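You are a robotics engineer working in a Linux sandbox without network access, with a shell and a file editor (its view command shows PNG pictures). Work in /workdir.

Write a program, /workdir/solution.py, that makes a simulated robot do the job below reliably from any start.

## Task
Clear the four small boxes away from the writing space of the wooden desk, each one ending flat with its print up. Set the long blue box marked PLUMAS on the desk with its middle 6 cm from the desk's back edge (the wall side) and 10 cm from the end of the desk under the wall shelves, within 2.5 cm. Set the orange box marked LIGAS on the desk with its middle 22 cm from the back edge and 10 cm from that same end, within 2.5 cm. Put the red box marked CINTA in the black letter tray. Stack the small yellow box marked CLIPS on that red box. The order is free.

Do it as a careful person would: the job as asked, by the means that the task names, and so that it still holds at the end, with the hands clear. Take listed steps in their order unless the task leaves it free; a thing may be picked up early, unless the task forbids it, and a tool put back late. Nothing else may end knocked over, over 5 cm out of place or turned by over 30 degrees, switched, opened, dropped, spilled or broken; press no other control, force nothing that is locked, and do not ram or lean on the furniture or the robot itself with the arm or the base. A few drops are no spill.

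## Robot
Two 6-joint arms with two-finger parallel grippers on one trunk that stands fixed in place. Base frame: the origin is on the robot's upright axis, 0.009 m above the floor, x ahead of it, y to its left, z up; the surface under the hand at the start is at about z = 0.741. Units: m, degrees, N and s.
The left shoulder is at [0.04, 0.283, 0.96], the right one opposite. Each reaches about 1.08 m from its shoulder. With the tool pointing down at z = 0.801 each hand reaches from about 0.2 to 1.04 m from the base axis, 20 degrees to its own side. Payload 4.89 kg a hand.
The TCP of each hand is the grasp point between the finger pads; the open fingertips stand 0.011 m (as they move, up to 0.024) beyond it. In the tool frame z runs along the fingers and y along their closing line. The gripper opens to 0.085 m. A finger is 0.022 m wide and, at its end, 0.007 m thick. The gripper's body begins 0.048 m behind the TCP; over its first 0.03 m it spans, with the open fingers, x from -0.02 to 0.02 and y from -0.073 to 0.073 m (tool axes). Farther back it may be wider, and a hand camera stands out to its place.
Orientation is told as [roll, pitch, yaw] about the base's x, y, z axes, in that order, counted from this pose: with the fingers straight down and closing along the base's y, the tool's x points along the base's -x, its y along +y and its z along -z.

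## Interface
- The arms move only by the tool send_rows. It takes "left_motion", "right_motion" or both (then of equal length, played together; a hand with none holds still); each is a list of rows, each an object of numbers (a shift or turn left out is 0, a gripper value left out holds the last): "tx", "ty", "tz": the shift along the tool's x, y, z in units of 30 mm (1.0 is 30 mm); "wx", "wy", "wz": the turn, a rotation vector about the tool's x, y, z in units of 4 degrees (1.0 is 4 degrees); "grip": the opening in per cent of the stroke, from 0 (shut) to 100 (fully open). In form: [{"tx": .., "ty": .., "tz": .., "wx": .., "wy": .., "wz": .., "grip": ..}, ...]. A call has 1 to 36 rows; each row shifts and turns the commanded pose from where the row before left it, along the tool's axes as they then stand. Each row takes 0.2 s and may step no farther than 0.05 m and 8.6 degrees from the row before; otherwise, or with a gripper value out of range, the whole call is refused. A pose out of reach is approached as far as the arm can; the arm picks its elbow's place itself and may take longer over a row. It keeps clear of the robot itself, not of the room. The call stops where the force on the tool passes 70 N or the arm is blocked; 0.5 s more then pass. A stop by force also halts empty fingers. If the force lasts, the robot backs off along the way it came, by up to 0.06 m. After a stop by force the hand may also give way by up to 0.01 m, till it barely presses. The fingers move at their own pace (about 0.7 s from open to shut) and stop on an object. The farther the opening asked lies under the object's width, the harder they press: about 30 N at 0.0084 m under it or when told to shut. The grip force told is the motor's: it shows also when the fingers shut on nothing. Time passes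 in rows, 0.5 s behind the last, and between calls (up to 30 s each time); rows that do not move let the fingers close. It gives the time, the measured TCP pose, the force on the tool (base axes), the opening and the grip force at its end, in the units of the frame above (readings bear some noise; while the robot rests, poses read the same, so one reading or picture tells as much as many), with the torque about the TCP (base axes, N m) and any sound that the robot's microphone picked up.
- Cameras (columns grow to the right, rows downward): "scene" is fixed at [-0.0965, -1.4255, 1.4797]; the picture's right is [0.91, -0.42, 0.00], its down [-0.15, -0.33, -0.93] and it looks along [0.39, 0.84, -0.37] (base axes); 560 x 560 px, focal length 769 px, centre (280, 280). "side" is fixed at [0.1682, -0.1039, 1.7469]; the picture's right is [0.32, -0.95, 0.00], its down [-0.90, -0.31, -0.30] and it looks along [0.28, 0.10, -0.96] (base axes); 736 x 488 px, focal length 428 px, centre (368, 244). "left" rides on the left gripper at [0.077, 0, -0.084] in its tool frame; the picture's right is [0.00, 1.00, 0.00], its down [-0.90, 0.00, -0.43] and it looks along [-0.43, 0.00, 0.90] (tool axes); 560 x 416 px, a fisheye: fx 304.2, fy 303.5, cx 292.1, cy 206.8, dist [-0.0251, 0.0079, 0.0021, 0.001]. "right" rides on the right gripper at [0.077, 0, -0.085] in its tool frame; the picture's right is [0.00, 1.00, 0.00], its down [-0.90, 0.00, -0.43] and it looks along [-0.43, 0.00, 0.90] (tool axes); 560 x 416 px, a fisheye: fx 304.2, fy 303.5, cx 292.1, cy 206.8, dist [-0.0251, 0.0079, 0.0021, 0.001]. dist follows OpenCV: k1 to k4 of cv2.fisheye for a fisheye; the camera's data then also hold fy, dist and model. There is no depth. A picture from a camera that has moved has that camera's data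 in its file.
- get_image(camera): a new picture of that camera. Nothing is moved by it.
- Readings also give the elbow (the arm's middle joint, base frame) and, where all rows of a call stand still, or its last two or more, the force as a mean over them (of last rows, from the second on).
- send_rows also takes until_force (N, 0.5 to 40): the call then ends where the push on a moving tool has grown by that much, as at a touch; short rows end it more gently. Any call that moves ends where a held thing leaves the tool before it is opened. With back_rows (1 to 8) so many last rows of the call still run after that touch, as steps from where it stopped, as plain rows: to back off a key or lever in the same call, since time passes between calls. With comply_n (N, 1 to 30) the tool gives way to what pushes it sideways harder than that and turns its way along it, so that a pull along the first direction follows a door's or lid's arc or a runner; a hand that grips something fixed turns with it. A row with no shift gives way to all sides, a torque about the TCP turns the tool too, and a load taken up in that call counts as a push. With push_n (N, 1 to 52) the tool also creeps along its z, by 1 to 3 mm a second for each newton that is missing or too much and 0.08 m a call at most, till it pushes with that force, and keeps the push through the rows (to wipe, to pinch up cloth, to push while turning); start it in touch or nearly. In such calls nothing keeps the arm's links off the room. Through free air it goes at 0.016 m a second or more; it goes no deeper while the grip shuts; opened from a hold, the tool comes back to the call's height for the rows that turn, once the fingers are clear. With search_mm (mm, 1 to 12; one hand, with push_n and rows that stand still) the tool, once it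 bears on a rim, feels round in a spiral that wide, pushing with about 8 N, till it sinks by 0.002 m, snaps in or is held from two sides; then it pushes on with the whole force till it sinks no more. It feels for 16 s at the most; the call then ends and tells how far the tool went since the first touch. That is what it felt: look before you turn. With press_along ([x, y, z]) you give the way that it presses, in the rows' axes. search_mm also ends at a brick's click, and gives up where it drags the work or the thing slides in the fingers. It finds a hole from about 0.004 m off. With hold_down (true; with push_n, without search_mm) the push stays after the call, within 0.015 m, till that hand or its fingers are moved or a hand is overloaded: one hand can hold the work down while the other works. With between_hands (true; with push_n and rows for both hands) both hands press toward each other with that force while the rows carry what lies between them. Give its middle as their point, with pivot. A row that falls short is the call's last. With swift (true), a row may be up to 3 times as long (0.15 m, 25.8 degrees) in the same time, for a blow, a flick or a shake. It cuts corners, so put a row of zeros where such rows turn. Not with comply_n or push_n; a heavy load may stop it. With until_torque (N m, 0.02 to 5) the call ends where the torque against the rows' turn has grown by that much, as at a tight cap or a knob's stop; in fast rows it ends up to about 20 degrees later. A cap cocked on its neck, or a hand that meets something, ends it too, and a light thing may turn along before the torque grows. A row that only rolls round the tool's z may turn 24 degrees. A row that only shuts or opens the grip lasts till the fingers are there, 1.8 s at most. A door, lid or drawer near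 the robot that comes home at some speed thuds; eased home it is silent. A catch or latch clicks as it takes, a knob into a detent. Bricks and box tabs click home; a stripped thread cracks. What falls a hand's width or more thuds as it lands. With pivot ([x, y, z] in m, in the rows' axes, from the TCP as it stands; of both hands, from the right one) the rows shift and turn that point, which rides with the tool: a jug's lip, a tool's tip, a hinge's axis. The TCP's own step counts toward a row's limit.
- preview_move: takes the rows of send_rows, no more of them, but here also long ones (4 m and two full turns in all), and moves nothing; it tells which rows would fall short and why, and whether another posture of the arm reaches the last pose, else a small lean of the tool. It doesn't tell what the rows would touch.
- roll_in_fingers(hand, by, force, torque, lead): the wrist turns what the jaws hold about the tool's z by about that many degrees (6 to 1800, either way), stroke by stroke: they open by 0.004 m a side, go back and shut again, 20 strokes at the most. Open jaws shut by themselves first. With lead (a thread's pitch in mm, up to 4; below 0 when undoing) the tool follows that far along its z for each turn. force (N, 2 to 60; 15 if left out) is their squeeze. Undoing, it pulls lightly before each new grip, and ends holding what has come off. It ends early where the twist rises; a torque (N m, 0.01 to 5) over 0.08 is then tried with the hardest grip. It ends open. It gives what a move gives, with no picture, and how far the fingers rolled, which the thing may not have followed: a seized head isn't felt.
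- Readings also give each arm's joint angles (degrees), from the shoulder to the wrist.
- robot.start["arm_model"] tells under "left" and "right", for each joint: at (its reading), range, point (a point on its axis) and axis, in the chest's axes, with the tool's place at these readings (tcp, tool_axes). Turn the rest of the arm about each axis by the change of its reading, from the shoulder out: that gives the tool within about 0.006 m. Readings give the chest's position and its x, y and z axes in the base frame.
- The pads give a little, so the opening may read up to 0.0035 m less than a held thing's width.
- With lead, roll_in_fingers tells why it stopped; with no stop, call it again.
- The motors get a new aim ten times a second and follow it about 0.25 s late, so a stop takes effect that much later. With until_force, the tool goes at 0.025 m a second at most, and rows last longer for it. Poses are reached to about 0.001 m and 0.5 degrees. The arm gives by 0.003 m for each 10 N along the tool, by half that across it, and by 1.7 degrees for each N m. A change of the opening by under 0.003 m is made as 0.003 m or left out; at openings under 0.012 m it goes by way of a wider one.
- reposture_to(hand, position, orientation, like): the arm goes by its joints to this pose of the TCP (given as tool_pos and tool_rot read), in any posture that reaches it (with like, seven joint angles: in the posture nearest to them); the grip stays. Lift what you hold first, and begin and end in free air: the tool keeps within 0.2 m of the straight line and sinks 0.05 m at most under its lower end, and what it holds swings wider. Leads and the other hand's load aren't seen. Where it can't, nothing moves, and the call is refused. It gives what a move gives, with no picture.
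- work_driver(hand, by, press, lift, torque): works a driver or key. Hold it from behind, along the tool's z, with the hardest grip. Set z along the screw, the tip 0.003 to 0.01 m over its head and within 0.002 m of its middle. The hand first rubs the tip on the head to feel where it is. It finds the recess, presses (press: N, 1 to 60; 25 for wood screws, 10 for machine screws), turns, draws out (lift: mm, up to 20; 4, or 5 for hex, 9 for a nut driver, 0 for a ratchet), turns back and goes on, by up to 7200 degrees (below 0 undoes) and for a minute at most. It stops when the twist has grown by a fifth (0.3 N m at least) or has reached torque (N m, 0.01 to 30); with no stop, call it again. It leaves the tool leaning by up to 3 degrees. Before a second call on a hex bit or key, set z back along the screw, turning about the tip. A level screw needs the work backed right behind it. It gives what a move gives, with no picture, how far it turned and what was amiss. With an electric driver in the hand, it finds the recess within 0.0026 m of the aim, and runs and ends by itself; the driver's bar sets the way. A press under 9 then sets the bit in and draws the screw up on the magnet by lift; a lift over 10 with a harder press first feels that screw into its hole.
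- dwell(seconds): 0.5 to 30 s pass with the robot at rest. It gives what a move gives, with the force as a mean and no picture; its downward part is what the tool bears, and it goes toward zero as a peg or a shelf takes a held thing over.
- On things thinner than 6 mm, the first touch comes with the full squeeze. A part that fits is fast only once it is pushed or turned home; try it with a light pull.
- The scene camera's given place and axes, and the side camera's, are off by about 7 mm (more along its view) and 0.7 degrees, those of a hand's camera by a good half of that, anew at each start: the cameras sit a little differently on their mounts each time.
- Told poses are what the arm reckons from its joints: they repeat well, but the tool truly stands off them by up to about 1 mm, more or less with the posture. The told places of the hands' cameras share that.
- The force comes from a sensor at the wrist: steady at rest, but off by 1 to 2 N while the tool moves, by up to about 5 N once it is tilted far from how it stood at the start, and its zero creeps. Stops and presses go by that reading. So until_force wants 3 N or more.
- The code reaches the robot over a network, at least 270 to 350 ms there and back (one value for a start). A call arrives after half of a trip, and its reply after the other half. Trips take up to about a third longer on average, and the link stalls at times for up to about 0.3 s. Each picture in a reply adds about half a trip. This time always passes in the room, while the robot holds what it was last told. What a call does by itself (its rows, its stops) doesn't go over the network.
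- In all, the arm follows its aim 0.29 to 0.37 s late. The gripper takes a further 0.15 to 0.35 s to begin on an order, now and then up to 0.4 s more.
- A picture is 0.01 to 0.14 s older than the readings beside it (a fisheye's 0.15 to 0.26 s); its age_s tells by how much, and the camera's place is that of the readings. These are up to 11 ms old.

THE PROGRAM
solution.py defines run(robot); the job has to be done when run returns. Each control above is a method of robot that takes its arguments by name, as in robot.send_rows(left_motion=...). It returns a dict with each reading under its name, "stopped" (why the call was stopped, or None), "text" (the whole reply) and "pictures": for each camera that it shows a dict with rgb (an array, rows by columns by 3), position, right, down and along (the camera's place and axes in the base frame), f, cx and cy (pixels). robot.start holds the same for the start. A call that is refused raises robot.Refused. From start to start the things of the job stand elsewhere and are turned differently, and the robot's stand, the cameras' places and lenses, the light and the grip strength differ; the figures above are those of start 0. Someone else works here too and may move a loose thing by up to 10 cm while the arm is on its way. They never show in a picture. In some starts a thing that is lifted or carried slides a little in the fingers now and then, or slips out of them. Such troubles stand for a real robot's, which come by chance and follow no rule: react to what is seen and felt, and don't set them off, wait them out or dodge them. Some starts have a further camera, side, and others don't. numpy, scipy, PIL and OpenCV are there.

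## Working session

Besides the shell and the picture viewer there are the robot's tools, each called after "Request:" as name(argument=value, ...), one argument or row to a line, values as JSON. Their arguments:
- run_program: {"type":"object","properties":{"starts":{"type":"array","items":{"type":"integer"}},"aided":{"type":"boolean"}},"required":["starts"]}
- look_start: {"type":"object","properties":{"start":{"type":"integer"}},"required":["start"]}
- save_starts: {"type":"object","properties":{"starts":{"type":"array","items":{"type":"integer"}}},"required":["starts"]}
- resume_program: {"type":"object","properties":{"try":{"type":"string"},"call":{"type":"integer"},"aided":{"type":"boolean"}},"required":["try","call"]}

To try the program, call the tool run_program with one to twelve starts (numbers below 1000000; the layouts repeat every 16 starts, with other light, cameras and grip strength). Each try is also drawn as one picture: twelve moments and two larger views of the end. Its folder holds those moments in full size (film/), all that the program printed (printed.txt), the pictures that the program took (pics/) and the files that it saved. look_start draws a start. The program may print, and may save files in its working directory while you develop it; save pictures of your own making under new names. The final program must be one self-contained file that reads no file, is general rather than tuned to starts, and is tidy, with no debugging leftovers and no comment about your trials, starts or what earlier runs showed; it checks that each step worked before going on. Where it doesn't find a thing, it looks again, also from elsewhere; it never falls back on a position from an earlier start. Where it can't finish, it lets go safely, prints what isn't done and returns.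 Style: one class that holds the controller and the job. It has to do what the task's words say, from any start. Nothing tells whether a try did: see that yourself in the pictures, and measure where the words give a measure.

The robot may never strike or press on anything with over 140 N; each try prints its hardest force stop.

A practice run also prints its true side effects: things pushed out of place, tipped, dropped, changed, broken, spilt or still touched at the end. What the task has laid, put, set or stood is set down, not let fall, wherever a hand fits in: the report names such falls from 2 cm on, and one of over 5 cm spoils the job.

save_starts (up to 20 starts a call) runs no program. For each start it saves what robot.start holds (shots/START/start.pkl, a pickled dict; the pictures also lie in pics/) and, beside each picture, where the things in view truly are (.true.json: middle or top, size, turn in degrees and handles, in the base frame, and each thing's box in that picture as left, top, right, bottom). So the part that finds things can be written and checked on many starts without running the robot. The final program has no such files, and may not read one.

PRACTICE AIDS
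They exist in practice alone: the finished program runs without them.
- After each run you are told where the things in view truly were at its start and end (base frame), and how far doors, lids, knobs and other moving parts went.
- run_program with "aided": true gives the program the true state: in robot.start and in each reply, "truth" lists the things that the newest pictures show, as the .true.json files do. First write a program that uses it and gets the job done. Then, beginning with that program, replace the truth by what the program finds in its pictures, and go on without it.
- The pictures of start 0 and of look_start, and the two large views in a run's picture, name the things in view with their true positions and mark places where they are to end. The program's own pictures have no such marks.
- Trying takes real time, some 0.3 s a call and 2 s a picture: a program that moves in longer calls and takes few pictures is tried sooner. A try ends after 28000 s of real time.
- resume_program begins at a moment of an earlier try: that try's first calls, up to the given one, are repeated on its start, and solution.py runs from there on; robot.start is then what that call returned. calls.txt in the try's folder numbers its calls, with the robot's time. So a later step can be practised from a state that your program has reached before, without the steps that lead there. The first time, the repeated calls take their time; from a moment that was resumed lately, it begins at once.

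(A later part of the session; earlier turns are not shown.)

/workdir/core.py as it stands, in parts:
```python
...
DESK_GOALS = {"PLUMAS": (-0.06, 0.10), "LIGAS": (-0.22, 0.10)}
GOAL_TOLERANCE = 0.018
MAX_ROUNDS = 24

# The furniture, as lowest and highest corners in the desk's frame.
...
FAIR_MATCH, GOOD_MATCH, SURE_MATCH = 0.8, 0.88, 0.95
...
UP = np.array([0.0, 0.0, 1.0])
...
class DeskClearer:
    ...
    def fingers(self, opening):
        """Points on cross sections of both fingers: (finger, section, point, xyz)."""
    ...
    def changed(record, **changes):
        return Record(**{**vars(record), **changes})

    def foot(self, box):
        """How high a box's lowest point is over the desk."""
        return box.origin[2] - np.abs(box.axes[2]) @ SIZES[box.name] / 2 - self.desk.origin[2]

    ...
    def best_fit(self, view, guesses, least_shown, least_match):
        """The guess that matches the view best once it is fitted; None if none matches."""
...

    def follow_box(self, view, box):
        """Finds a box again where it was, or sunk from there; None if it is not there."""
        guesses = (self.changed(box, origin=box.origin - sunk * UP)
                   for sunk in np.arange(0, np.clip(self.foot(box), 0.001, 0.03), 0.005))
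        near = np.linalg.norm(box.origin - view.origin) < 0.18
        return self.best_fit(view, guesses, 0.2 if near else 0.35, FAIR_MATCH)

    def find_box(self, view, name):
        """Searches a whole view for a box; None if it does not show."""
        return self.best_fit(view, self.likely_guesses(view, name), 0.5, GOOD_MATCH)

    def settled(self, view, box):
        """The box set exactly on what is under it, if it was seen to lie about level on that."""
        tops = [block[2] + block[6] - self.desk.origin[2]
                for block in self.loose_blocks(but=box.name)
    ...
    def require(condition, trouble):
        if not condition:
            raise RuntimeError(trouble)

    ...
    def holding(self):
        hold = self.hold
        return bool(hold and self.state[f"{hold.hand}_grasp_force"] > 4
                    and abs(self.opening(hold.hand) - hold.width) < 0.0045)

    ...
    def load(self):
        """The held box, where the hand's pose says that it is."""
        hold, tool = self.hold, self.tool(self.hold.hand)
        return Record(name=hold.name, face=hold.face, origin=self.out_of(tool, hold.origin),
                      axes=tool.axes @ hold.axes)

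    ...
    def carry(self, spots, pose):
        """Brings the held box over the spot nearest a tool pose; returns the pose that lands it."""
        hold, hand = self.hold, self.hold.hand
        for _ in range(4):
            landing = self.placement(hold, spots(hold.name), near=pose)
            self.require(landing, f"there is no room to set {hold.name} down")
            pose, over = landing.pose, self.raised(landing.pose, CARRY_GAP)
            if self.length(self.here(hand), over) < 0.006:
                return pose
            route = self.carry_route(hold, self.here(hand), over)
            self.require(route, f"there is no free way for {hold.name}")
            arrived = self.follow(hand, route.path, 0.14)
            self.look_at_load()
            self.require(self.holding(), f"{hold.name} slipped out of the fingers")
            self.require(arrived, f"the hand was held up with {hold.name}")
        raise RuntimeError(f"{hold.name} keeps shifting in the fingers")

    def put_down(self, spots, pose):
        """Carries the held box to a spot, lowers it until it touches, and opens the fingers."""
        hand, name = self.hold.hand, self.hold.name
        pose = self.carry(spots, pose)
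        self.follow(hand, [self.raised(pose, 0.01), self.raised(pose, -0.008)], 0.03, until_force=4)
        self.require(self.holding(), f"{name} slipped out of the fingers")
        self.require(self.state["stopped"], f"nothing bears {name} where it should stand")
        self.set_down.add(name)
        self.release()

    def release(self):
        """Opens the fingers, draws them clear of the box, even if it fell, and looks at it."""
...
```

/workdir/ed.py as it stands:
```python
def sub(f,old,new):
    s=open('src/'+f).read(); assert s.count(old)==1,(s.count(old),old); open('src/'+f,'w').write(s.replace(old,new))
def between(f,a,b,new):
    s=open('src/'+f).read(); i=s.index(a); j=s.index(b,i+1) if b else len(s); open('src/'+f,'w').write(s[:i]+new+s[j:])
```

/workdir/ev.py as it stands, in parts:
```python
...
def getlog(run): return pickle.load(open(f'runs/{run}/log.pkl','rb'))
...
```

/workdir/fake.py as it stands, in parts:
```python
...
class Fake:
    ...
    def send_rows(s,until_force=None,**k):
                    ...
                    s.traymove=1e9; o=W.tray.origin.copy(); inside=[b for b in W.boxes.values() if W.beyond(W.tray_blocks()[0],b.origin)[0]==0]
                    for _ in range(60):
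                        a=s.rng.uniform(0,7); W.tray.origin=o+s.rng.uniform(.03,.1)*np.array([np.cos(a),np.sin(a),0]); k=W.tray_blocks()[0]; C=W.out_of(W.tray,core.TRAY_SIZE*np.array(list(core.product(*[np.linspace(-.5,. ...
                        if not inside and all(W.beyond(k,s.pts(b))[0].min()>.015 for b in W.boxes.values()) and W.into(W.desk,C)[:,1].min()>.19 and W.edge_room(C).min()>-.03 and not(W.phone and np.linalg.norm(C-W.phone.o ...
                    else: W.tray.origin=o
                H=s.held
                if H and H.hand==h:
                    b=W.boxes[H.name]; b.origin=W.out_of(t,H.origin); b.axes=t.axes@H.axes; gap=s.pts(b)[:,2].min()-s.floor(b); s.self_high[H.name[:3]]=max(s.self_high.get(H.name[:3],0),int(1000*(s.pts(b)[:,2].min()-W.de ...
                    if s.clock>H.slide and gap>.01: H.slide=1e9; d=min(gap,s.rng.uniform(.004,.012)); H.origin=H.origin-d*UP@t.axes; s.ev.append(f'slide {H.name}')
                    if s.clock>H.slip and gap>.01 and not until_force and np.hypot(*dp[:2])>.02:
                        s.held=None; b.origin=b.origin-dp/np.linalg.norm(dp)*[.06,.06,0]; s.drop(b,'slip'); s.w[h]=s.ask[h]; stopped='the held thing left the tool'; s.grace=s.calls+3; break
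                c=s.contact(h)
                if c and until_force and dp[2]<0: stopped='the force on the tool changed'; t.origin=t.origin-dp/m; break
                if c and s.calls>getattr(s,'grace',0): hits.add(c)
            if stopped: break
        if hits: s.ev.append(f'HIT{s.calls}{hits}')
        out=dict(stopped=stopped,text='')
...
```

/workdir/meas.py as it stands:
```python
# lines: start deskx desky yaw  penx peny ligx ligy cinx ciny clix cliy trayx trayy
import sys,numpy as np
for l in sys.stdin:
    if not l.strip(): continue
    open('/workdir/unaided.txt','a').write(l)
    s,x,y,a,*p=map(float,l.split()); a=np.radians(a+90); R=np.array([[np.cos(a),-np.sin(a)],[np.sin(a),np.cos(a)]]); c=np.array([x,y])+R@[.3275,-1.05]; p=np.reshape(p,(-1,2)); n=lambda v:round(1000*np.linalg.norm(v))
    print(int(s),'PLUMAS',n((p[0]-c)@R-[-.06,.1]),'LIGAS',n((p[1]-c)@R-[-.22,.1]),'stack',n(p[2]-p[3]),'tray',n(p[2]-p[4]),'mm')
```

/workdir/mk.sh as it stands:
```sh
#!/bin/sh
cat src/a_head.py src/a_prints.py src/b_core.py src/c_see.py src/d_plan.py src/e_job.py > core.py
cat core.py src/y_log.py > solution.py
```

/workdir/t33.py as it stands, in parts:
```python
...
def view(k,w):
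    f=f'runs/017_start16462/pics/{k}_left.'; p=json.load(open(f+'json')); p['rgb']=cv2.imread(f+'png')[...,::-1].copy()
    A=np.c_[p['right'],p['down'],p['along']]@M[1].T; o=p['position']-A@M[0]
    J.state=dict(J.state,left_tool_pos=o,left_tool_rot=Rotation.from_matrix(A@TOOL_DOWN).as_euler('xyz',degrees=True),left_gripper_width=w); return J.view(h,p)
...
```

```bash
cd /workdir && python - <<'E'
from ed import *
between('c_see.py','    def follow_box(','    def find_box(','''    def follow_box(self, view, box):
        """Finds a box again where it was, or slid from there in the fingers; None if it is gone."""
        near = np.linalg.norm(box.origin - view.origin) < 0.18
        held = self.holding() and self.hold.name == box.name
        along_pads = np.cross(view.axes[:, 0], UP)
        for slid in (0, 0.01, -0.01, 0.02, -0.02, 0.03, -0.03) if held else (0,):
            guesses = (self.changed(box, origin=box.origin + slid * along_pads - sunk * UP)
                       for sunk in np.arange(0, np.clip(self.foot(box), 0.001, 0.03), 0.005))
            found = self.best_fit(view, guesses, 0.2 if near else 0.35, FAIR_MATCH)
            if found:
                return found
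        return None

''')
sub('e_job.py','''        self.set_down.add(name)
        self.release()
''','''        spot = self.load().origin
        self.release()
        self.require(np.linalg.norm((self.boxes[name].origin - spot)[:2]) < SPOT_TOLERANCE,
                     f"{name} stands off its spot")
        self.set_down.add(name)
''')
sub('e_job.py','"""Carries the held box to a spot, lowers it until it touches, and opens the fingers."""','"""Carries the held box to a spot, lowers it until it touches, lets go and checks it."""')
sub('a_head.py','GOAL_TOLERANCE = 0.018\n','GOAL_TOLERANCE = 0.018\nSPOT_TOLERANCE = 0.008\n')
E
./mk.sh; python t33.py | grep follow; awk 'length>100{print FNR": "length}' core.py
python - <<'E'
# how far the look after a release differs from the spot, in the real logs
from dbg import *
D=[]
for r in sorted(glob.glob('runs/01[458]_*')):
    log=ev.getlog(r[5:])
    for i in range(1,len(log)-4):
        a,b=log[i-1][3],log[i][3]
        if a and a['hold'] and not b['hold'] and a['hold'].name in b['set_down']:
            n=a['hold'].name; j=next(k for k in range(i,len(log)) if log[k][0]=='get_image'); D.append(round(1000*float(np.linalg.norm((log[j+1][3]['boxes'][n].origin-b['boxes'][n].origin)[:2])),1))
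print(len(D),np.median(D),sorted(D)[-6:])
E
sed -i 's/H.origin=H.origin-d\*UP@t.axes;/H.origin=H.origin+(s.rng.uniform(-.02,.02)*np.cross(t.axes[:,1],UP)-d*UP)@t.axes;/' fake.py
(timeout 480 python fake.py "range(48,60,2)" "slide=.7" > /tmp/a.txt 2>&1 & timeout 480 python fake.py "range(49,60,2)" "slide=.7" > /tmp/b.txt 2>&1; wait); cat /tmp/a.txt /tmp/b.txt | sed 's/ out of the fingers//g; s/slide [A-Z]*,\? //g; s/moved [A-Z]*,\? //g; s/[A-Z]* has moved. //g; s/[A-Z]* slipped. //g; s/slip [A-Z]* [0-9]*,\? //g' | cut -c1-200
```

```text
follow (array([ 0.727, -0.231,  0.767]), np.float64(0.9427524288235325))
55 0.8 [1.9, 1.9, 3.0, 4.1, 4.2, 18.9]
48 48 ok 97 42s CIN88 CLI89  |  
50 50 ok 99 44s CIN78  |  
52 52 ok 102 35s CIN80 CLI80  |  
54 54 ok 108 56s CIN88 CLI88 LIG45  |  
56 56 ok 95 53s CIN88 CLI88  |  
58 58 ok 122 53s CIN83 LIG40  |  
49 49 ok 82 37s CIN88 CLI83  |  
51 51 ok 111 45s CIN89 CLI68  |  
53 53 ok 110 62s CIN89  |  
55 55 ok 95 40s PLU88 CIN88  |  
57 57 ok 125 60s CIN79 CLI80  |  
59 59 ok 122 59s CIN84 CLI89  | CINTA is no longer there.  
```

```bash
cd /workdir && cp core.py solution.py && cp core.py final_v2.py && python -c "import solution" && tail -3 solution.py
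```

```text
def run(robot):
    DeskClearer(robot).run()
```

Request:
run_program(
  starts=[20014,31119,42224,53329,64434,75539],
  aided=false,
)

```text
start 20014: the program ran to its end; ended at 243 s after 114 calls; force stops 0; side effects: none; picture: runs/019_start20014/film.png
truly, at the start (base frame, m): pen box middle [0.369, -0.248, 0.769], turned -97.0 degrees; clerk desk top top [0.685, 0.701, 0.757], turned -97.0 degrees; rubber band box middle [0.402, 0.124, 0.78], turned -97.0 degrees; ink ribbon box middle [0.452, -0.02, 0.774], turned -148.0 degrees; letter tray middle [0.763, 0.046, 0.79], turned -134.0 degrees; paper clip box middle [0.312, -0.107, 0.77], turned -122.0 degrees; desk phone nine key middle [0.653, 0.352, 0.801], slid to -0.0 (shut 0.0, open 0.002); desk phone zero key middle [0.64, 0.376, 0.795], slid to -0.0 (shut 0.0, open 0.002); desk phone middle [0.691, 0.398, 0.8], turned -107.0 degrees; handset middle [0.703, 0.46, 0.823], turned -107.0 degrees; notepad middle [0.433, 0.429, 0.761], turned -17.0 degrees
truly, at the end (base frame, m): pen box middle [0.837, -0.273, 0.769], turned -97.0 degrees; clerk desk top top [0.685, 0.701, 0.757], turned -97.0 degrees; rubber band box middle [0.679, -0.255, 0.78], turned -98.0 degrees; ink ribbon box middle [0.766, 0.044, 0.778], turned -133.0 degrees; letter tray middle [0.763, 0.046, 0.79], turned -134.0 degrees; paper clip box middle [0.766, 0.046, 0.808], turned -134.0 degrees; notepad middle [0.433, 0.429, 0.761], turned -17.0 degrees; handset middle [0.703, 0.46, 0.823], turned -107.0 degrees; desk phone zero key middle [0.64, 0.376, 0.795], slid to -0.0 (shut 0.0, open 0.002); desk phone nine key middle [0.653, 0.352, 0.801], slid to -0.0 (shut 0.0, open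 0.002); pencil middle [0.769, 0.605, 0.846], turned -35.0 degrees; pen middle [0.769, 0.574, 0.832], turned 23.0 degrees; desk phone middle [0.691, 0.398, 0.8], turned -107.0 degrees; pen middle [0.79, 0.559, 0.832], turned 85.0 degrees; marker pen middle [0.799, 0.603, 0.829], turned 10.0 degrees; pencil middle [0.821, 0.567, 0.846], turned 144.0 degrees
truly, parts that move: desk phone nine key slides from 0 (shut) to 2 (open) mm: -0 at the start, -0 to -0 on the way, -0 at the end; desk phone zero key slides from 0 (shut) to 2 (open) mm: -0 at the start, -0 to -0 on the way, -0 at the end
Trouble: CLIPS is no longer there.
All four boxes are in their places.

start 31119: the program ran to its end; ended at 227 s after 104 calls; force stops 0; side effects: none; picture: runs/019_start31119/film.png
truly, at the start (base frame, m): pen box middle [0.372, -0.185, 0.764], turned -94.0 degrees; clerk desk top top [0.703, 0.788, 0.752], turned -94.0 degrees; rubber band box middle [0.38, 0.311, 0.775], turned -94.0 degrees; ink ribbon box middle [0.558, 0.195, 0.769], turned 48.0 degrees; letter tray middle [0.826, 0.244, 0.785], turned -1.0 degrees; paper clip box middle [0.429, -0.048, 0.765], turned 146.0 degrees; desk phone nine key middle [0.723, 0.528, 0.796], slid to -0.0 (shut 0.0, open 0.002); desk phone zero key middle [0.709, 0.552, 0.79], slid to -0.0 (shut 0.0, open 0.002); desk phone middle [0.759, 0.576, 0.795], turned -104.0 degrees; notepad middle [0.5, 0.596, 0.756], turned -14.0 degrees; handset middle [0.768, 0.639, 0.818], turned -104.0 degrees
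truly, at the end (base frame, m): pen box middle [0.898, -0.181, 0.764], turned -95.0 degrees; clerk desk top top [0.703, 0.788, 0.752], turned -94.0 degrees; rubber band box middle [0.738, -0.167, 0.775], turned -95.0 degrees; ink ribbon box middle [0.834, 0.243, 0.773], turned 89.0 degrees; letter tray middle [0.826, 0.244, 0.785], turned -1.0 degrees; paper clip box middle [0.836, 0.244, 0.803], turned 88.0 degrees; notepad middle [0.5, 0.596, 0.756], turned -14.0 degrees; desk phone zero key middle [0.709, 0.552, 0.79], slid to -0.0 (shut 0.0, open 0.002); desk phone nine key middle [0.723, 0.528, 0.796], slid to -0.0 (shut 0.0, open 0.002); computer mouse middle [0.5, 0.854, 0.771], turned -102.0 degrees; handset middle [0.768, 0.639, 0.818], turned -104.0 degrees; desk phone middle [0.759, 0.576, 0.795], turned -104.0 degrees
truly, parts that move: desk phone nine key slides from 0 (shut) to 2 (open) mm: -0 at the start, -0 to -0 on the way, -0 at the end; desk phone zero key slides from 0 (shut) to 2 (open) mm: -0 at the start, -0 to -0 on the way, -0 at the end; top desk pedestal drawer slides from 0 (shut) to 405 (open) mm: 0 at the start, 0 to 0 on the way, 0 at the end; middle desk pedestal drawer slides from 0 (shut) to 405 (open) mm: 0 at the start, 0 to 0 on the way, 0 at the end
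All four boxes are in their places.

start 42224: the program ran to its end; ended at 256 s after 123 calls; force stops 0; side effects: none; picture: runs/019_start42224/film.png
truly, at the start (base frame, m): pen box middle [0.291, -0.133, 0.769], turned -94.0 degrees; clerk desk top top [0.591, 0.8, 0.757], turned -94.0 degrees; rubber band box middle [0.249, 0.264, 0.78], turned -94.0 degrees; ink ribbon box middle [0.397, -0.033, 0.774], turned 64.0 degrees; letter tray middle [0.699, 0.133, 0.79], turned -170.0 degrees; paper clip box middle [0.326, 0.083, 0.77], turned -64.0 degrees; desk phone nine key middle [0.612, 0.542, 0.801], slid to -0.0 (shut 0.0, open 0.002); desk phone zero key middle [0.598, 0.567, 0.795], slid to -0.0 (shut 0.0, open 0.002); desk phone middle [0.648, 0.59, 0.8], turned -104.0 degrees; handset middle [0.657, 0.653, 0.823], turned -104.0 degrees; pen middle [0.74, 0.756, 0.832], turned 88.0 degrees
truly, at the end (base frame, m): pen box middle [0.784, -0.166, 0.769], turned -95.0 degrees; clerk desk top top [0.591, 0.8, 0.757], turned -94.0 degrees; rubber band box middle [0.624, -0.156, 0.78], turned -95.0 degrees; ink ribbon box middle [0.701, 0.129, 0.778], turned 100.0 degrees; letter tray middle [0.699, 0.133, 0.79], turned -170.0 degrees; paper clip box middle [0.702, 0.125, 0.808], turned -80.0 degrees; notepad middle [0.389, 0.61, 0.761], turned -14.0 degrees; desk phone zero key middle [0.598, 0.567, 0.795], slid to -0.0 (shut 0.0, open 0.002); desk phone nine key middle [0.612, 0.542, 0.801], slid to -0.0 (shut 0.0, open 0.002); handset middle [0.657, 0.653, 0.823], turned -104.0 degrees; desk phone middle [0.648, 0.59, 0.8], turned -104.0 degrees; computer mouse middle [0.388, 0.866, 0.776], turned -102.0 degrees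; pen middle [0.718, 0.771, 0.832], turned 26.0 degrees; pen middle [0.74, 0.756, 0.832], turned 88.0 degrees; pencil middle [0.717, 0.802, 0.846], turned -32.0 degrees
truly, parts that move: desk phone nine key slides from 0 (shut) to 2 (open) mm: -0 at the start, -0 to -0 on the way, -0 at the end; desk phone zero key slides from 0 (shut) to 2 (open) mm: -0 at the start, -0 to -0 on the way, -0 at the end; top desk pedestal drawer slides from 0 (shut) to 405 (open) mm: 0 at the start, 0 to 0 on the way, 0 at the end; middle desk pedestal drawer slides from 0 (shut) to 405 (open) mm: 0 at the start, 0 to 0 on the way, 0 at the end
Trouble: CINTA has moved.
Trouble: CLIPS slipped out of the fingers.
All four boxes are in their places.

start 53329: the program ran to its end; ended at 257 s after 108 calls; force stops 0; side effects: none; picture: runs/019_start53329/film.png
truly, at the start (base frame, m): pen box middle [0.453, -0.164, 0.758], turned -89.0 degrees; clerk desk top top [0.63, 0.761, 0.746], turned -89.0 degrees; rubber band box middle [0.562, 0.106, 0.769], turned -89.0 degrees; ink ribbon box middle [0.603, -0.236, 0.763], turned 47.0 degrees; letter tray middle [0.793, 0.086, 0.779], turned 176.0 degrees; paper clip box middle [0.44, 0.024, 0.759], turned 48.0 degrees; desk phone nine key middle [0.675, 0.377, 0.79], slid to -0.0 (shut 0.0, open 0.002); desk phone zero key middle [0.659, 0.4, 0.784], slid to -0.0 (shut 0.0, open 0.002); notepad middle [0.447, 0.425, 0.75], turned -9.0 degrees; desk phone middle [0.707, 0.428, 0.789], turned -99.0 degrees
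truly, at the end (base frame, m): pen box middle [0.906, -0.192, 0.758], turned -89.0 degrees; clerk desk top top [0.63, 0.761, 0.746], turned -89.0 degrees; rubber band box middle [0.75, -0.184, 0.769], turned -89.0 degrees; ink ribbon box middle [0.797, 0.082, 0.767], turned 85.0 degrees; letter tray middle [0.793, 0.086, 0.779], turned 176.0 degrees; paper clip box middle [0.795, 0.081, 0.797], turned 85.0 degrees; notepad middle [0.447, 0.425, 0.75], turned -9.0 degrees; handset middle [0.71, 0.492, 0.812], turned -99.0 degrees; desk phone zero key middle [0.659, 0.4, 0.784], slid to -0.0 (shut 0.0, open 0.002); computer mouse middle [0.422, 0.809, 0.765], turned -97.0 degrees; desk phone nine key middle [0.675, 0.377, 0.79], slid to -0.0 (shut 0.0, open 0.002); pencil middle [0.756, 0.645, 0.836], turned -27.0 degrees; pen middle [0.76, 0.614, 0.821], turned 31.0 degrees; desk phone middle [0.707, 0.428, 0.789], turned -99.0 degrees; pen middle [0.784, 0.602, 0.821], turned 93.0 degrees; marker pen middle [0.786, 0.646, 0.818], turned 17.0 degrees
truly, parts that move: desk phone nine key slides from 0 (shut) to 2 (open) mm: -0 at the start, -0 to -0 on the way, -0 at the end; desk phone zero key slides from 0 (shut) to 2 (open) mm: -0 at the start, -0 to -0 on the way, -0 at the end
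Trouble: CLIPS is no longer there.
All four boxes are in their places.

start 64434: the program ran to its end; ended at 247 s after 127 calls; force stops 0; side effects: none; picture: runs/019_start64434/film.png
truly, at the start (base frame, m): pen box middle [0.367, -0.149, 0.755], turned -96.0 degrees; clerk desk top top [0.765, 0.745, 0.743], turned -96.0 degrees; rubber band box middle [0.6, 0.136, 0.765], turned -96.0 degrees; ink ribbon box middle [0.616, -0.235, 0.76], turned 10.0 degrees; letter tray middle [0.857, 0.044, 0.775], turned -98.0 degrees; paper clip box middle [0.458, 0.11, 0.756], turned -91.0 degrees; desk phone nine key middle [0.774, 0.454, 0.786], slid to -0.0 (shut 0.0, open 0.002)
truly, at the end (base frame, m): pen box middle [0.929, -0.229, 0.755], turned -97.0 degrees; rubber band box middle [0.767, -0.21, 0.765], turned -156.0 degrees; ink ribbon box middle [0.864, 0.043, 0.764], turned 23.0 degrees; letter tray middle [0.857, 0.044, 0.775], turned -98.0 degrees; paper clip box middle [0.865, 0.042, 0.794], turned -158.0 degrees; notepad middle [0.553, 0.529, 0.747], turned -16.0 degrees; computer mouse middle [0.564, 0.817, 0.761], turned -104.0 degrees; desk phone zero key middle [0.761, 0.479, 0.781], slid to -0.0 (shut 0.0, open 0.002); desk phone nine key middle [0.774, 0.454, 0.786], slid to -0.0 (shut 0.0, open 0.002)
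truly, parts that move: desk phone nine key slides from 0 (shut) to 2 (open) mm: -0 at the start, -0 to -0 on the way, -0 at the end; desk phone zero key slides from 0 (shut) to 2 (open) mm: -0 at the start, -0 to -0 on the way, -0 at the end; top desk pedestal drawer slides from 0 (shut) to 405 (open) mm: 0 at the start, 0 to 0 on the way, 0 at the end; middle desk pedestal drawer slides from 0 (shut) to 405 (open) mm: 0 at the start, 0 to 0 on the way, 0 at the end
Trouble: CLIPS slipped out of the fingers.
All four boxes are in their places.

start 75539: the program ran to its end; ended at 235 s after 109 calls; force stops 0; side effects: none; picture: runs/019_start75539/film.png
truly, at the start (base frame, m): pen box middle [0.449, -0.184, 0.767], turned -94.0 degrees; clerk desk top top [0.696, 0.774, 0.755], turned -94.0 degrees; rubber band box middle [0.387, 0.085, 0.778], turned -94.0 degrees; ink ribbon box middle [0.612, -0.152, 0.772], turned 4.0 degrees; letter tray middle [0.715, 0.056, 0.788], turned -94.0 degrees; paper clip box middle [0.36, -0.111, 0.768], turned 156.0 degrees; desk phone nine key middle [0.705, 0.358, 0.799], slid to -0.0 (shut 0.0, open 0.002); desk phone zero key middle [0.691, 0.382, 0.793], slid to -0.0 (shut 0.0, open 0.002); desk phone middle [0.741, 0.405, 0.798], turned -104.0 degrees; handset middle [0.75, 0.469, 0.821], turned -104.0 degrees; notepad middle [0.482, 0.425, 0.759], turned -14.0 degrees
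truly, at the end (base frame, m): pen box middle [0.891, -0.196, 0.767], turned -94.0 degrees; clerk desk top top [0.696, 0.774, 0.755], turned -94.0 degrees; rubber band box middle [0.731, -0.181, 0.778], turned -94.0 degrees; ink ribbon box middle [0.716, 0.054, 0.776], turned -4.0 degrees; letter tray middle [0.715, 0.056, 0.788], turned -94.0 degrees; paper clip box middle [0.715, 0.055, 0.806], turned 175.0 degrees; notepad middle [0.482, 0.425, 0.759], turned -14.0 degrees; desk phone zero key middle [0.691, 0.382, 0.793], slid to -0.0 (shut 0.0, open 0.002); handset middle [0.75, 0.469, 0.821], turned -104.0 degrees; desk phone nine key middle [0.705, 0.358, 0.799], slid to -0.0 (shut 0.0, open 0.002); pencil middle [0.809, 0.617, 0.844], turned -32.0 degrees; pen middle [0.81, 0.586, 0.83], turned 26.0 degrees; desk phone middle [0.741, 0.405, 0.798], turned -104.0 degrees
truly, parts that move: desk phone nine key slides from 0 (shut) to 2 (open) mm: -0 at the start, -0 to -0 on the way, -0 at the end; desk phone zero key slides from 0 (shut) to 2 (open) mm: -0 at the start, -0 to -0 on the way, -0 at the end; top desk pedestal drawer slides from 0 (shut) to 405 (open) mm: 0 at the start, 0 to 0 on the way, 0 at the end; middle desk pedestal drawer slides from 0 (shut) to 405 (open) mm: 0 at the start, 0 to 0 on the way, 0 at the end
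All four boxes are in their places.
```

```bash
cd /workdir && python meas.py <<'E'
20014 .685 .701 -97 .837 -.273 .679 -.255 .766 .044 .766 .046 .763 .046
31119 .703 .788 -94 .898 -.181 .738 -.167 .834 .243 .836 .244 .826 .244
42224 .591 .8 -94 .784 -.166 .624 -.156 .701 .129 .702 .125 .699 .133
53329 .63 .761 -89 .906 -.192 .75 -.184 .797 .082 .795 .081 .793 .086
64434 .765 .745 -96 .929 -.229 .767 -.21 .864 .043 .865 .042 .857 .044
75539 .696 .774 -94 .891 -.196 .731 -.181 .716 .054 .715 .055 .715 .056
E
```

```text
20014 PLUMAS 3 LIGAS 3 stack 2 tray 4 mm
31119 PLUMAS 6 LIGAS 6 stack 2 tray 8 mm
42224 PLUMAS 8 LIGAS 8 stack 4 tray 4 mm
53329 PLUMAS 11 LIGAS 5 stack 2 tray 6 mm
64434 PLUMAS 3 LIGAS 6 stack 1 tray 7 mm
75539 PLUMAS 7 LIGAS 6 stack 1 tray 2 mm
```

Request:
run_program(
  starts=[86644,97749,108854,119959,131066,142172],
  aided=false,
)

```text
start 86644: the program ran to its end; ended at 303 s after 157 calls; force stops 0; side effects: none; picture: runs/020_start86644/film.png
truly, at the start (base frame, m): pen box middle [0.423, -0.234, 0.761], turned -91.0 degrees; clerk desk top top [0.648, 0.742, 0.749], turned -91.0 degrees; rubber band box middle [0.382, 0.037, 0.771], turned -91.0 degrees; ink ribbon box middle [0.587, -0.191, 0.766], turned 178.0 degrees; letter tray middle [0.614, 0.122, 0.781], turned 92.0 degrees; paper clip box middle [0.431, -0.071, 0.762], turned 42.0 degrees; desk phone nine key middle [0.635, 0.392, 0.793], slid to -0.0 (shut 0.0, open 0.002); desk phone zero key middle [0.62, 0.415, 0.787], slid to -0.0 (shut 0.0, open 0.002); desk phone middle [0.669, 0.441, 0.792], turned -101.0 degrees; handset middle [0.674, 0.505, 0.815], turned -101.0 degrees
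truly, at the end (base frame, m): pen box middle [0.903, -0.21, 0.761], turned -91.0 degrees; clerk desk top top [0.648, 0.742, 0.749], turned -91.0 degrees; rubber band box middle [0.743, -0.209, 0.771], turned -90.0 degrees; ink ribbon box middle [0.63, 0.123, 0.77], turned -179.0 degrees; letter tray middle [0.614, 0.122, 0.781], turned 92.0 degrees; paper clip box middle [0.634, 0.123, 0.8], turned 1.0 degrees; notepad middle [0.409, 0.446, 0.753], turned -11.0 degrees; handset middle [0.674, 0.505, 0.815], turned -101.0 degrees; desk phone zero key middle [0.62, 0.415, 0.787], slid to -0.0 (shut 0.0, open 0.002); desk phone nine key middle [0.635, 0.392, 0.793], slid to -0.0 (shut 0.0, open 0.002); pencil middle [0.724, 0.656, 0.838], turned -29.0 degrees; pen middle [0.727, 0.625, 0.823], turned 29.0 degrees; desk phone middle [0.669, 0.441, 0.792], turned -101.0 degrees; pen middle [0.751, 0.612, 0.823], turned 91.0 degrees; marker pen middle [0.754, 0.656, 0.82], turned 16.0 degrees; pencil middle [0.779, 0.624, 0.838], turned 150.0 degrees
truly, parts that move: desk phone nine key slides from 0 (shut) to 2 (open) mm: -0 at the start, -0 to -0 on the way, -0 at the end; desk phone zero key slides from 0 (shut) to 2 (open) mm: -0 at the start, -0 to -0 on the way, -0 at the end
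Trouble: PLUMAS slipped out of the fingers.
Trouble: CLIPS slipped out of the fingers.
All four boxes are in their places.

start 97749: the program ran to its end; ended at 245 s after 112 calls; force stops 0; side effects: none; picture: runs/020_start97749/film.png
truly, at the start (base frame, m): pen box middle [0.386, -0.161, 0.766], turned -93.0 degrees; clerk desk top top [0.712, 0.801, 0.754], turned -93.0 degrees; rubber band box middle [0.499, 0.214, 0.777], turned -93.0 degrees; ink ribbon box middle [0.598, -0.081, 0.771], turned -96.0 degrees; letter tray middle [0.839, 0.23, 0.787], turned -88.0 degrees; paper clip box middle [0.483, -0.013, 0.767], turned 124.0 degrees; desk phone nine key middle [0.739, 0.495, 0.798], slid to -0.0 (shut 0.0, open 0.002); desk phone zero key middle [0.724, 0.519, 0.793], slid to -0.0 (shut 0.0, open 0.002)
truly, at the end (base frame, m): pen box middle [0.937, -0.157, 0.766], turned -94.0 degrees; clerk desk top top [0.712, 0.801, 0.754], turned -93.0 degrees; rubber band box middle [0.775, -0.151, 0.777], turned -152.0 degrees; ink ribbon box middle [0.842, 0.23, 0.775], turned -88.0 degrees; letter tray middle [0.839, 0.23, 0.787], turned -88.0 degrees; paper clip box middle [0.841, 0.231, 0.805], turned 91.0 degrees; notepad middle [0.513, 0.556, 0.758], turned -13.0 degrees; desk phone zero key middle [0.724, 0.519, 0.793], slid to -0.0 (shut 0.0, open 0.002); desk phone nine key middle [0.739, 0.495, 0.798], slid to -0.0 (shut 0.0, open 0.002); handset middle [0.78, 0.608, 0.82], turned -102.0 degrees
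truly, parts that move: desk phone nine key slides from 0 (shut) to 2 (open) mm: -0 at the start, -0 to -0 on the way, -0 at the end; desk phone zero key slides from 0 (shut) to 2 (open) mm: -0 at the start, -0 to -0 on the way, -0 at the end; top desk pedestal drawer slides from 0 (shut) to 405 (open) mm: 0 at the start, 0 to 0 on the way, 0 at the end; middle desk pedestal drawer slides from 0 (shut) to 405 (open) mm: 0 at the start, 0 to 0 on the way, 0 at the end
All four boxes are in their places.

start 108854: the program ran to its end; ended at 234 s after 110 calls; force stops 0; side effects: none; picture: runs/020_start108854/film.png
truly, at the start (base frame, m): pen box middle [0.349, -0.077, 0.753], turned -93.0 degrees; clerk desk top top [0.672, 0.805, 0.741], turned -93.0 degrees; rubber band box middle [0.348, 0.255, 0.763], turned -93.0 degrees; ink ribbon box middle [0.528, -0.062, 0.758], turned -98.0 degrees; letter tray middle [0.653, 0.161, 0.773], turned -101.0 degrees; paper clip box middle [0.393, 0.075, 0.754], turned -3.0 degrees; desk phone nine key middle [0.649, 0.455, 0.785], slid to -0.0 (shut 0.0, open 0.002); desk phone zero key middle [0.634, 0.479, 0.779], slid to -0.0 (shut 0.0, open 0.002); desk phone middle [0.683, 0.504, 0.784], turned -103.0 degrees; handset middle [0.691, 0.567, 0.807], turned -103.0 degrees; notepad middle [0.424, 0.517, 0.745], turned -13.0 degrees
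truly, at the end (base frame, m): pen box middle [0.892, -0.162, 0.753], turned -93.0 degrees; clerk desk top top [0.672, 0.805, 0.741], turned -93.0 degrees; rubber band box middle [0.732, -0.152, 0.763], turned -93.0 degrees; ink ribbon box middle [0.654, 0.158, 0.762], turned -101.0 degrees; letter tray middle [0.653, 0.161, 0.774], turned -101.0 degrees; paper clip box middle [0.655, 0.157, 0.792], turned 79.0 degrees; notepad middle [0.424, 0.517, 0.745], turned -13.0 degrees; desk phone zero key middle [0.634, 0.479, 0.779], slid to -0.0 (shut 0.0, open 0.002); desk phone nine key middle [0.649, 0.455, 0.785], slid to -0.0 (shut 0.0, open 0.002); handset middle [0.691, 0.567, 0.807], turned -103.0 degrees; desk phone middle [0.683, 0.504, 0.784], turned -103.0 degrees; pen middle [0.749, 0.685, 0.816], turned 27.0 degrees; pencil middle [0.747, 0.716, 0.83], turned -31.0 degrees; computer mouse middle [0.467, 0.865, 0.76], turned -101.0 degrees; pen middle [0.772, 0.671, 0.816], turned 89.0 degrees
truly, parts that move: desk phone nine key slides from 0 (shut) to 2 (open) mm: -0 at the start, -0 to -0 on the way, -0 at the end; desk phone zero key slides from 0 (shut) to 2 (open) mm: -0 at the start, -0 to -0 on the way, -0 at the end; top desk pedestal drawer slides from 0 (shut) to 405 (open) mm: 0 at the start, 0 to 0 on the way, 0 at the end; middle desk pedestal drawer slides from 0 (shut) to 405 (open) mm: 0 at the start, 0 to 0 on the way, 0 at the end
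All four boxes are in their places.

start 119959: the program ran to its end; ended at 252 s after 120 calls; force stops 0; side effects: none; picture: runs/020_start119959/film.png
truly, at the start (base frame, m): pen box middle [0.453, -0.021, 0.758], turned -85.0 degrees; clerk desk top top [0.529, 0.842, 0.746], turned -85.0 degrees; rubber band box middle [0.301, -0.017, 0.769], turned -85.0 degrees; ink ribbon box middle [0.601, -0.027, 0.763], turned 106.0 degrees; letter tray middle [0.66, 0.169, 0.779], turned -85.0 degrees; paper clip box middle [0.476, -0.183, 0.759], turned -83.0 degrees; desk phone nine key middle [0.602, 0.465, 0.79], slid to -0.0 (shut 0.0, open 0.002); desk phone zero key middle [0.585, 0.486, 0.784], slid to -0.0 (shut 0.0, open 0.002); desk phone middle [0.63, 0.517, 0.789], turned -95.0 degrees; handset middle [0.629, 0.581, 0.812], turned -95.0 degrees; pen middle [0.694, 0.696, 0.821], turned 97.0 degrees; pencil middle [0.722, 0.71, 0.836], turned 156.0 degrees; pen middle [0.67, 0.706, 0.821], turned 35.0 degrees
truly, at the end (base frame, m): pen box middle [0.877, -0.079, 0.758], turned -85.0 degrees; clerk desk top top [0.529, 0.842, 0.746], turned -85.0 degrees; rubber band box middle [0.717, -0.093, 0.769], turned -85.0 degrees; ink ribbon box middle [0.662, 0.166, 0.767], turned 94.0 degrees; letter tray middle [0.66, 0.169, 0.779], turned -85.0 degrees; paper clip box middle [0.664, 0.164, 0.797], turned -86.0 degrees; notepad middle [0.371, 0.495, 0.75], turned -5.0 degrees; desk phone zero key middle [0.585, 0.486, 0.784], slid to -0.0 (shut 0.0, open 0.002); handset middle [0.629, 0.581, 0.812], turned -95.0 degrees; desk phone nine key middle [0.602, 0.465, 0.79], slid to -0.0 (shut 0.0, open 0.002); desk phone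 middle [0.63, 0.517, 0.789], turned -95.0 degrees; pen middle [0.67, 0.706, 0.821], turned 35.0 degrees; pencil middle [0.664, 0.737, 0.836], turned -23.0 degrees; pen middle [0.694, 0.696, 0.821], turned 97.0 degrees; pencil middle [0.722, 0.71, 0.836], turned 156.0 degrees; marker pen middle [0.693, 0.74, 0.818], turned 21.0 degrees
truly, parts that move: desk phone nine key slides from 0 (shut) to 2 (open) mm: -0 at the start, -0 to -0 on the way, -0 at the end; desk phone zero key slides from 0 (shut) to 2 (open) mm: -0 at the start, -0 to -0 on the way, -0 at the end; top desk pedestal drawer slides from 0 (shut) to 405 (open) mm: 0 at the start, 0 to 0 on the way, 0 at the end; middle desk pedestal drawer slides from 0 (shut) to 405 (open) mm: 0 at the start, 0 to 0 on the way, 0 at the end
Trouble: LIGAS is no longer there.
All four boxes are in their places.

start 131066: the program ran to its end; ended at 250 s after 121 calls; force stops 0; side effects: none; picture: runs/020_start131066/film.png
truly, at the start (base frame, m): pen box middle [0.547, -0.026, 0.763], turned -94.0 degrees; clerk desk top top [0.723, 0.761, 0.752], turned -94.0 degrees; rubber band box middle [0.551, 0.269, 0.774], turned -94.0 degrees; ink ribbon box middle [0.817, -0.044, 0.768], turned -164.0 degrees; letter tray middle [0.814, 0.155, 0.784], turned -93.0 degrees; paper clip box middle [0.447, -0.078, 0.764], turned 28.0 degrees; desk phone nine key middle [0.744, 0.46, 0.795], slid to -0.0 (shut 0.0, open 0.002); desk phone zero key middle [0.73, 0.484, 0.79], slid to -0.0 (shut 0.0, open 0.002); notepad middle [0.52, 0.525, 0.755], turned -14.0 degrees; desk phone middle [0.78, 0.508, 0.795], turned -104.0 degrees
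truly, at the end (base frame, m): pen box middle [0.934, -0.203, 0.763], turned -94.0 degrees; clerk desk top top [0.723, 0.761, 0.752], turned -94.0 degrees; rubber band box middle [0.774, -0.192, 0.774], turned -95.0 degrees; ink ribbon box middle [0.816, 0.159, 0.772], turned 176.0 degrees; letter tray middle [0.814, 0.155, 0.784], turned -93.0 degrees; paper clip box middle [0.817, 0.16, 0.802], turned -5.0 degrees; notepad middle [0.52, 0.525, 0.755], turned -14.0 degrees; desk phone zero key middle [0.73, 0.484, 0.79], slid to -0.0 (shut 0.0, open 0.002); desk phone nine key middle [0.744, 0.46, 0.795], slid to -0.0 (shut 0.0, open 0.002); handset middle [0.788, 0.572, 0.817], turned -103.0 degrees
truly, parts that move: desk phone nine key slides from 0 (shut) to 2 (open) mm: -0 at the start, -0 to -0 on the way, -0 at the end; desk phone zero key slides from 0 (shut) to 2 (open) mm: -0 at the start, -0 to -0 on the way, -0 at the end
Trouble: CLIPS slipped out of the fingers.
All four boxes are in their places.

start 142172: the program ran to its end; ended at 252 s after 109 calls; force stops 0; side effects: none; picture: runs/020_start142172/film.png
truly, at the start (base frame, m): pen box middle [0.332, 0.148, 0.767], turned -85.0 degrees; clerk desk top top [0.562, 0.823, 0.755], turned -85.0 degrees; rubber band box middle [0.328, 0.299, 0.777], turned -85.0 degrees; ink ribbon box middle [0.527, -0.151, 0.772], turned 61.0 degrees; letter tray middle [0.736, 0.192, 0.787], turned -114.0 degrees; paper clip box middle [0.425, 0.113, 0.768], turned -158.0 degrees; desk phone nine key middle [0.626, 0.563, 0.798], slid to -0.0 (shut 0.0, open 0.002)
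truly, at the end (base frame, m): pen box middle [0.917, -0.099, 0.767], turned -84.0 degrees; clerk desk top top [0.562, 0.823, 0.755], turned -85.0 degrees; rubber band box middle [0.757, -0.112, 0.777], turned -85.0 degrees; ink ribbon box middle [0.742, 0.189, 0.776], turned 66.0 degrees; letter tray middle [0.736, 0.192, 0.787], turned -114.0 degrees; paper clip box middle [0.742, 0.188, 0.806], turned -115.0 degrees; notepad middle [0.395, 0.592, 0.759], turned -5.0 degrees; desk phone zero key middle [0.609, 0.584, 0.793], slid to -0.0 (shut 0.0, open 0.002); desk phone nine key middle [0.626, 0.563, 0.798], slid to -0.0 (shut 0.0, open 0.002); handset middle [0.652, 0.68, 0.82], turned -95.0 degrees; desk phone middle [0.654, 0.616, 0.798], turned -95.0 degrees; computer mouse middle [0.351, 0.854, 0.774], turned -93.0 degrees; pen middle [0.693, 0.805, 0.829], turned 35.0 degrees; pencil middle [0.686, 0.835, 0.844], turned -22.0 degrees; pen middle [0.717, 0.794, 0.829], turned 97.0 degrees
truly, parts that move: desk phone nine key slides from 0 (shut) to 2 (open) mm: -0 at the start, -0 to -0 on the way, -0 at the end; desk phone zero key slides from 0 (shut) to 2 (open) mm: -0 at the start, -0 to -0 on the way, -0 at the end; middle desk pedestal drawer slides from 0 (shut) to 405 (open) mm: 0 at the start, 0 to 0 on the way, 0 at the end
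All four boxes are in their places.
```

```bash
cd /workdir && cmp solution.py runs/020_start142172/solution.py && echo same; cat meas.py; cat ends.py; ls runs | tail -14
```

```text
same
# lines: start deskx desky yaw  penx peny ligx ligy cinx ciny clix cliy trayx trayy
import sys,numpy as np
for l in sys.stdin:
    if not l.strip(): continue
    open('/workdir/unaided.txt','a').write(l)
    s,x,y,a,*p=map(float,l.split()); a=np.radians(a+90); R=np.array([[np.cos(a),-np.sin(a)],[np.sin(a),np.cos(a)]]); c=np.array([x,y])+R@[.3275,-1.05]; p=np.reshape(p,(-1,2)); n=lambda v:round(1000*np.linalg.norm(v))
    print(int(s),'PLUMAS',n((p[0]-c)@R-[-.06,.1]),'LIGAS',n((p[1]-c)@R-[-.22,.1]),'stack',n(p[2]-p[3]),'tray',n(p[2]-p[4]),'mm')
# the last overview pictures of each try of a run
from lib import *
import sys,re
ims=[];labs=[]
for r in sorted(glob.glob(f'runs/{sys.argv[1]}_*'),key=lambda r:int(re.findall(r'\d+',r)[-1])):
    f=sorted(glob.glob(r+'/pics/*.png')+glob.glob(r+'/pics/*.jpg'))[int(sys.argv[2])]; ims.append(cv2.imread(f)[:330,:,::-1].copy()); labs.append(r[9:])
montage(ims,4,'pics/m.png',labs,(400,236))
017_start9832
018_start16462
019_start20014
019_start31119
019_start42224
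019_start53329
019_start64434
019_start75539
020_start108854
020_start119959
020_start131066
020_start142172
020_start86644
020_start97749
```

```bash
cd /workdir && wc -l solution.py && grep -nE "open\(|imwrite|pickle|truth|np\.load|np\.save|start[0-9]|trial|debug" solution.py; grep -nE "^class |^def " solution.py
```

```text
1401 solution.py
184:class DeskClearer:
1400:def run(robot):
```

```bash
cd /workdir && python meas.py <<'E'
86644 .648 .742 -91 .903 -.21 .743 -.209 .63 .123 .634 .123 .614 .122
97749 .712 .801 -93 .937 -.157 .775 -.151 .842 .23 .841 .231 .839 .23
108854 .672 .805 -93 .892 -.162 .732 -.152 .654 .158 .655 .157 .653 .161
119959 .529 .842 -85 .877 -.079 .717 -.093 .662 .166 .664 .164 .66 .169
131066 .723 .761 -94 .934 -.203 .774 -.192 .816 .159 .817 .16 .814 .155
142172 .562 .823 -85 .917 -.099 .757 -.112 .742 .189 .742 .188 .736 .192
E
python ends.py 019 -1 && cp pics/m.png pics/m19.png; python ends.py 020 -1 && cp pics/m.png pics/m20.png
for r in runs/019_* runs/020_*; do echo "== $r"; cat $r/printed.txt; done; ls runs/020_start86644
```

```text
86644 PLUMAS 5 LIGAS 4 stack 4 tray 16 mm
97749 PLUMAS 9 LIGAS 6 stack 1 tray 3 mm
108854 PLUMAS 5 LIGAS 4 stack 1 tray 3 mm
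119959 PLUMAS 2 LIGAS 3 stack 3 tray 4 mm
131066 PLUMAS 11 LIGAS 10 stack 1 tray 4 mm
142172 PLUMAS 6 LIGAS 5 stack 1 tray 7 mm
== runs/019_start20014
Trouble: CLIPS is no longer there.
All four boxes are in their places.
== runs/019_start31119
All four boxes are in their places.
== runs/019_start42224
Trouble: CINTA has moved.
Trouble: CLIPS slipped out of the fingers.
All four boxes are in their places.
== runs/019_start53329
Trouble: CLIPS is no longer there.
All four boxes are in their places.
== runs/019_start64434
Trouble: CLIPS slipped out of the fingers.
All four boxes are in their places.
== runs/019_start75539
All four boxes are in their places.
== runs/020_start108854
All four boxes are in their places.
== runs/020_start119959
Trouble: LIGAS is no longer there.
All four boxes are in their places.
== runs/020_start131066
Trouble: CLIPS slipped out of the fingers.
All four boxes are in their places.
== runs/020_start142172
All four boxes are in their places.
== runs/020_start86644
Trouble: PLUMAS slipped out of the fingers.
Trouble: CLIPS slipped out of the fingers.
All four boxes are in their places.
== runs/020_start97749
All four boxes are in their places.
calls.txt
film
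film.png
pics
printed.txt
solution.py
```

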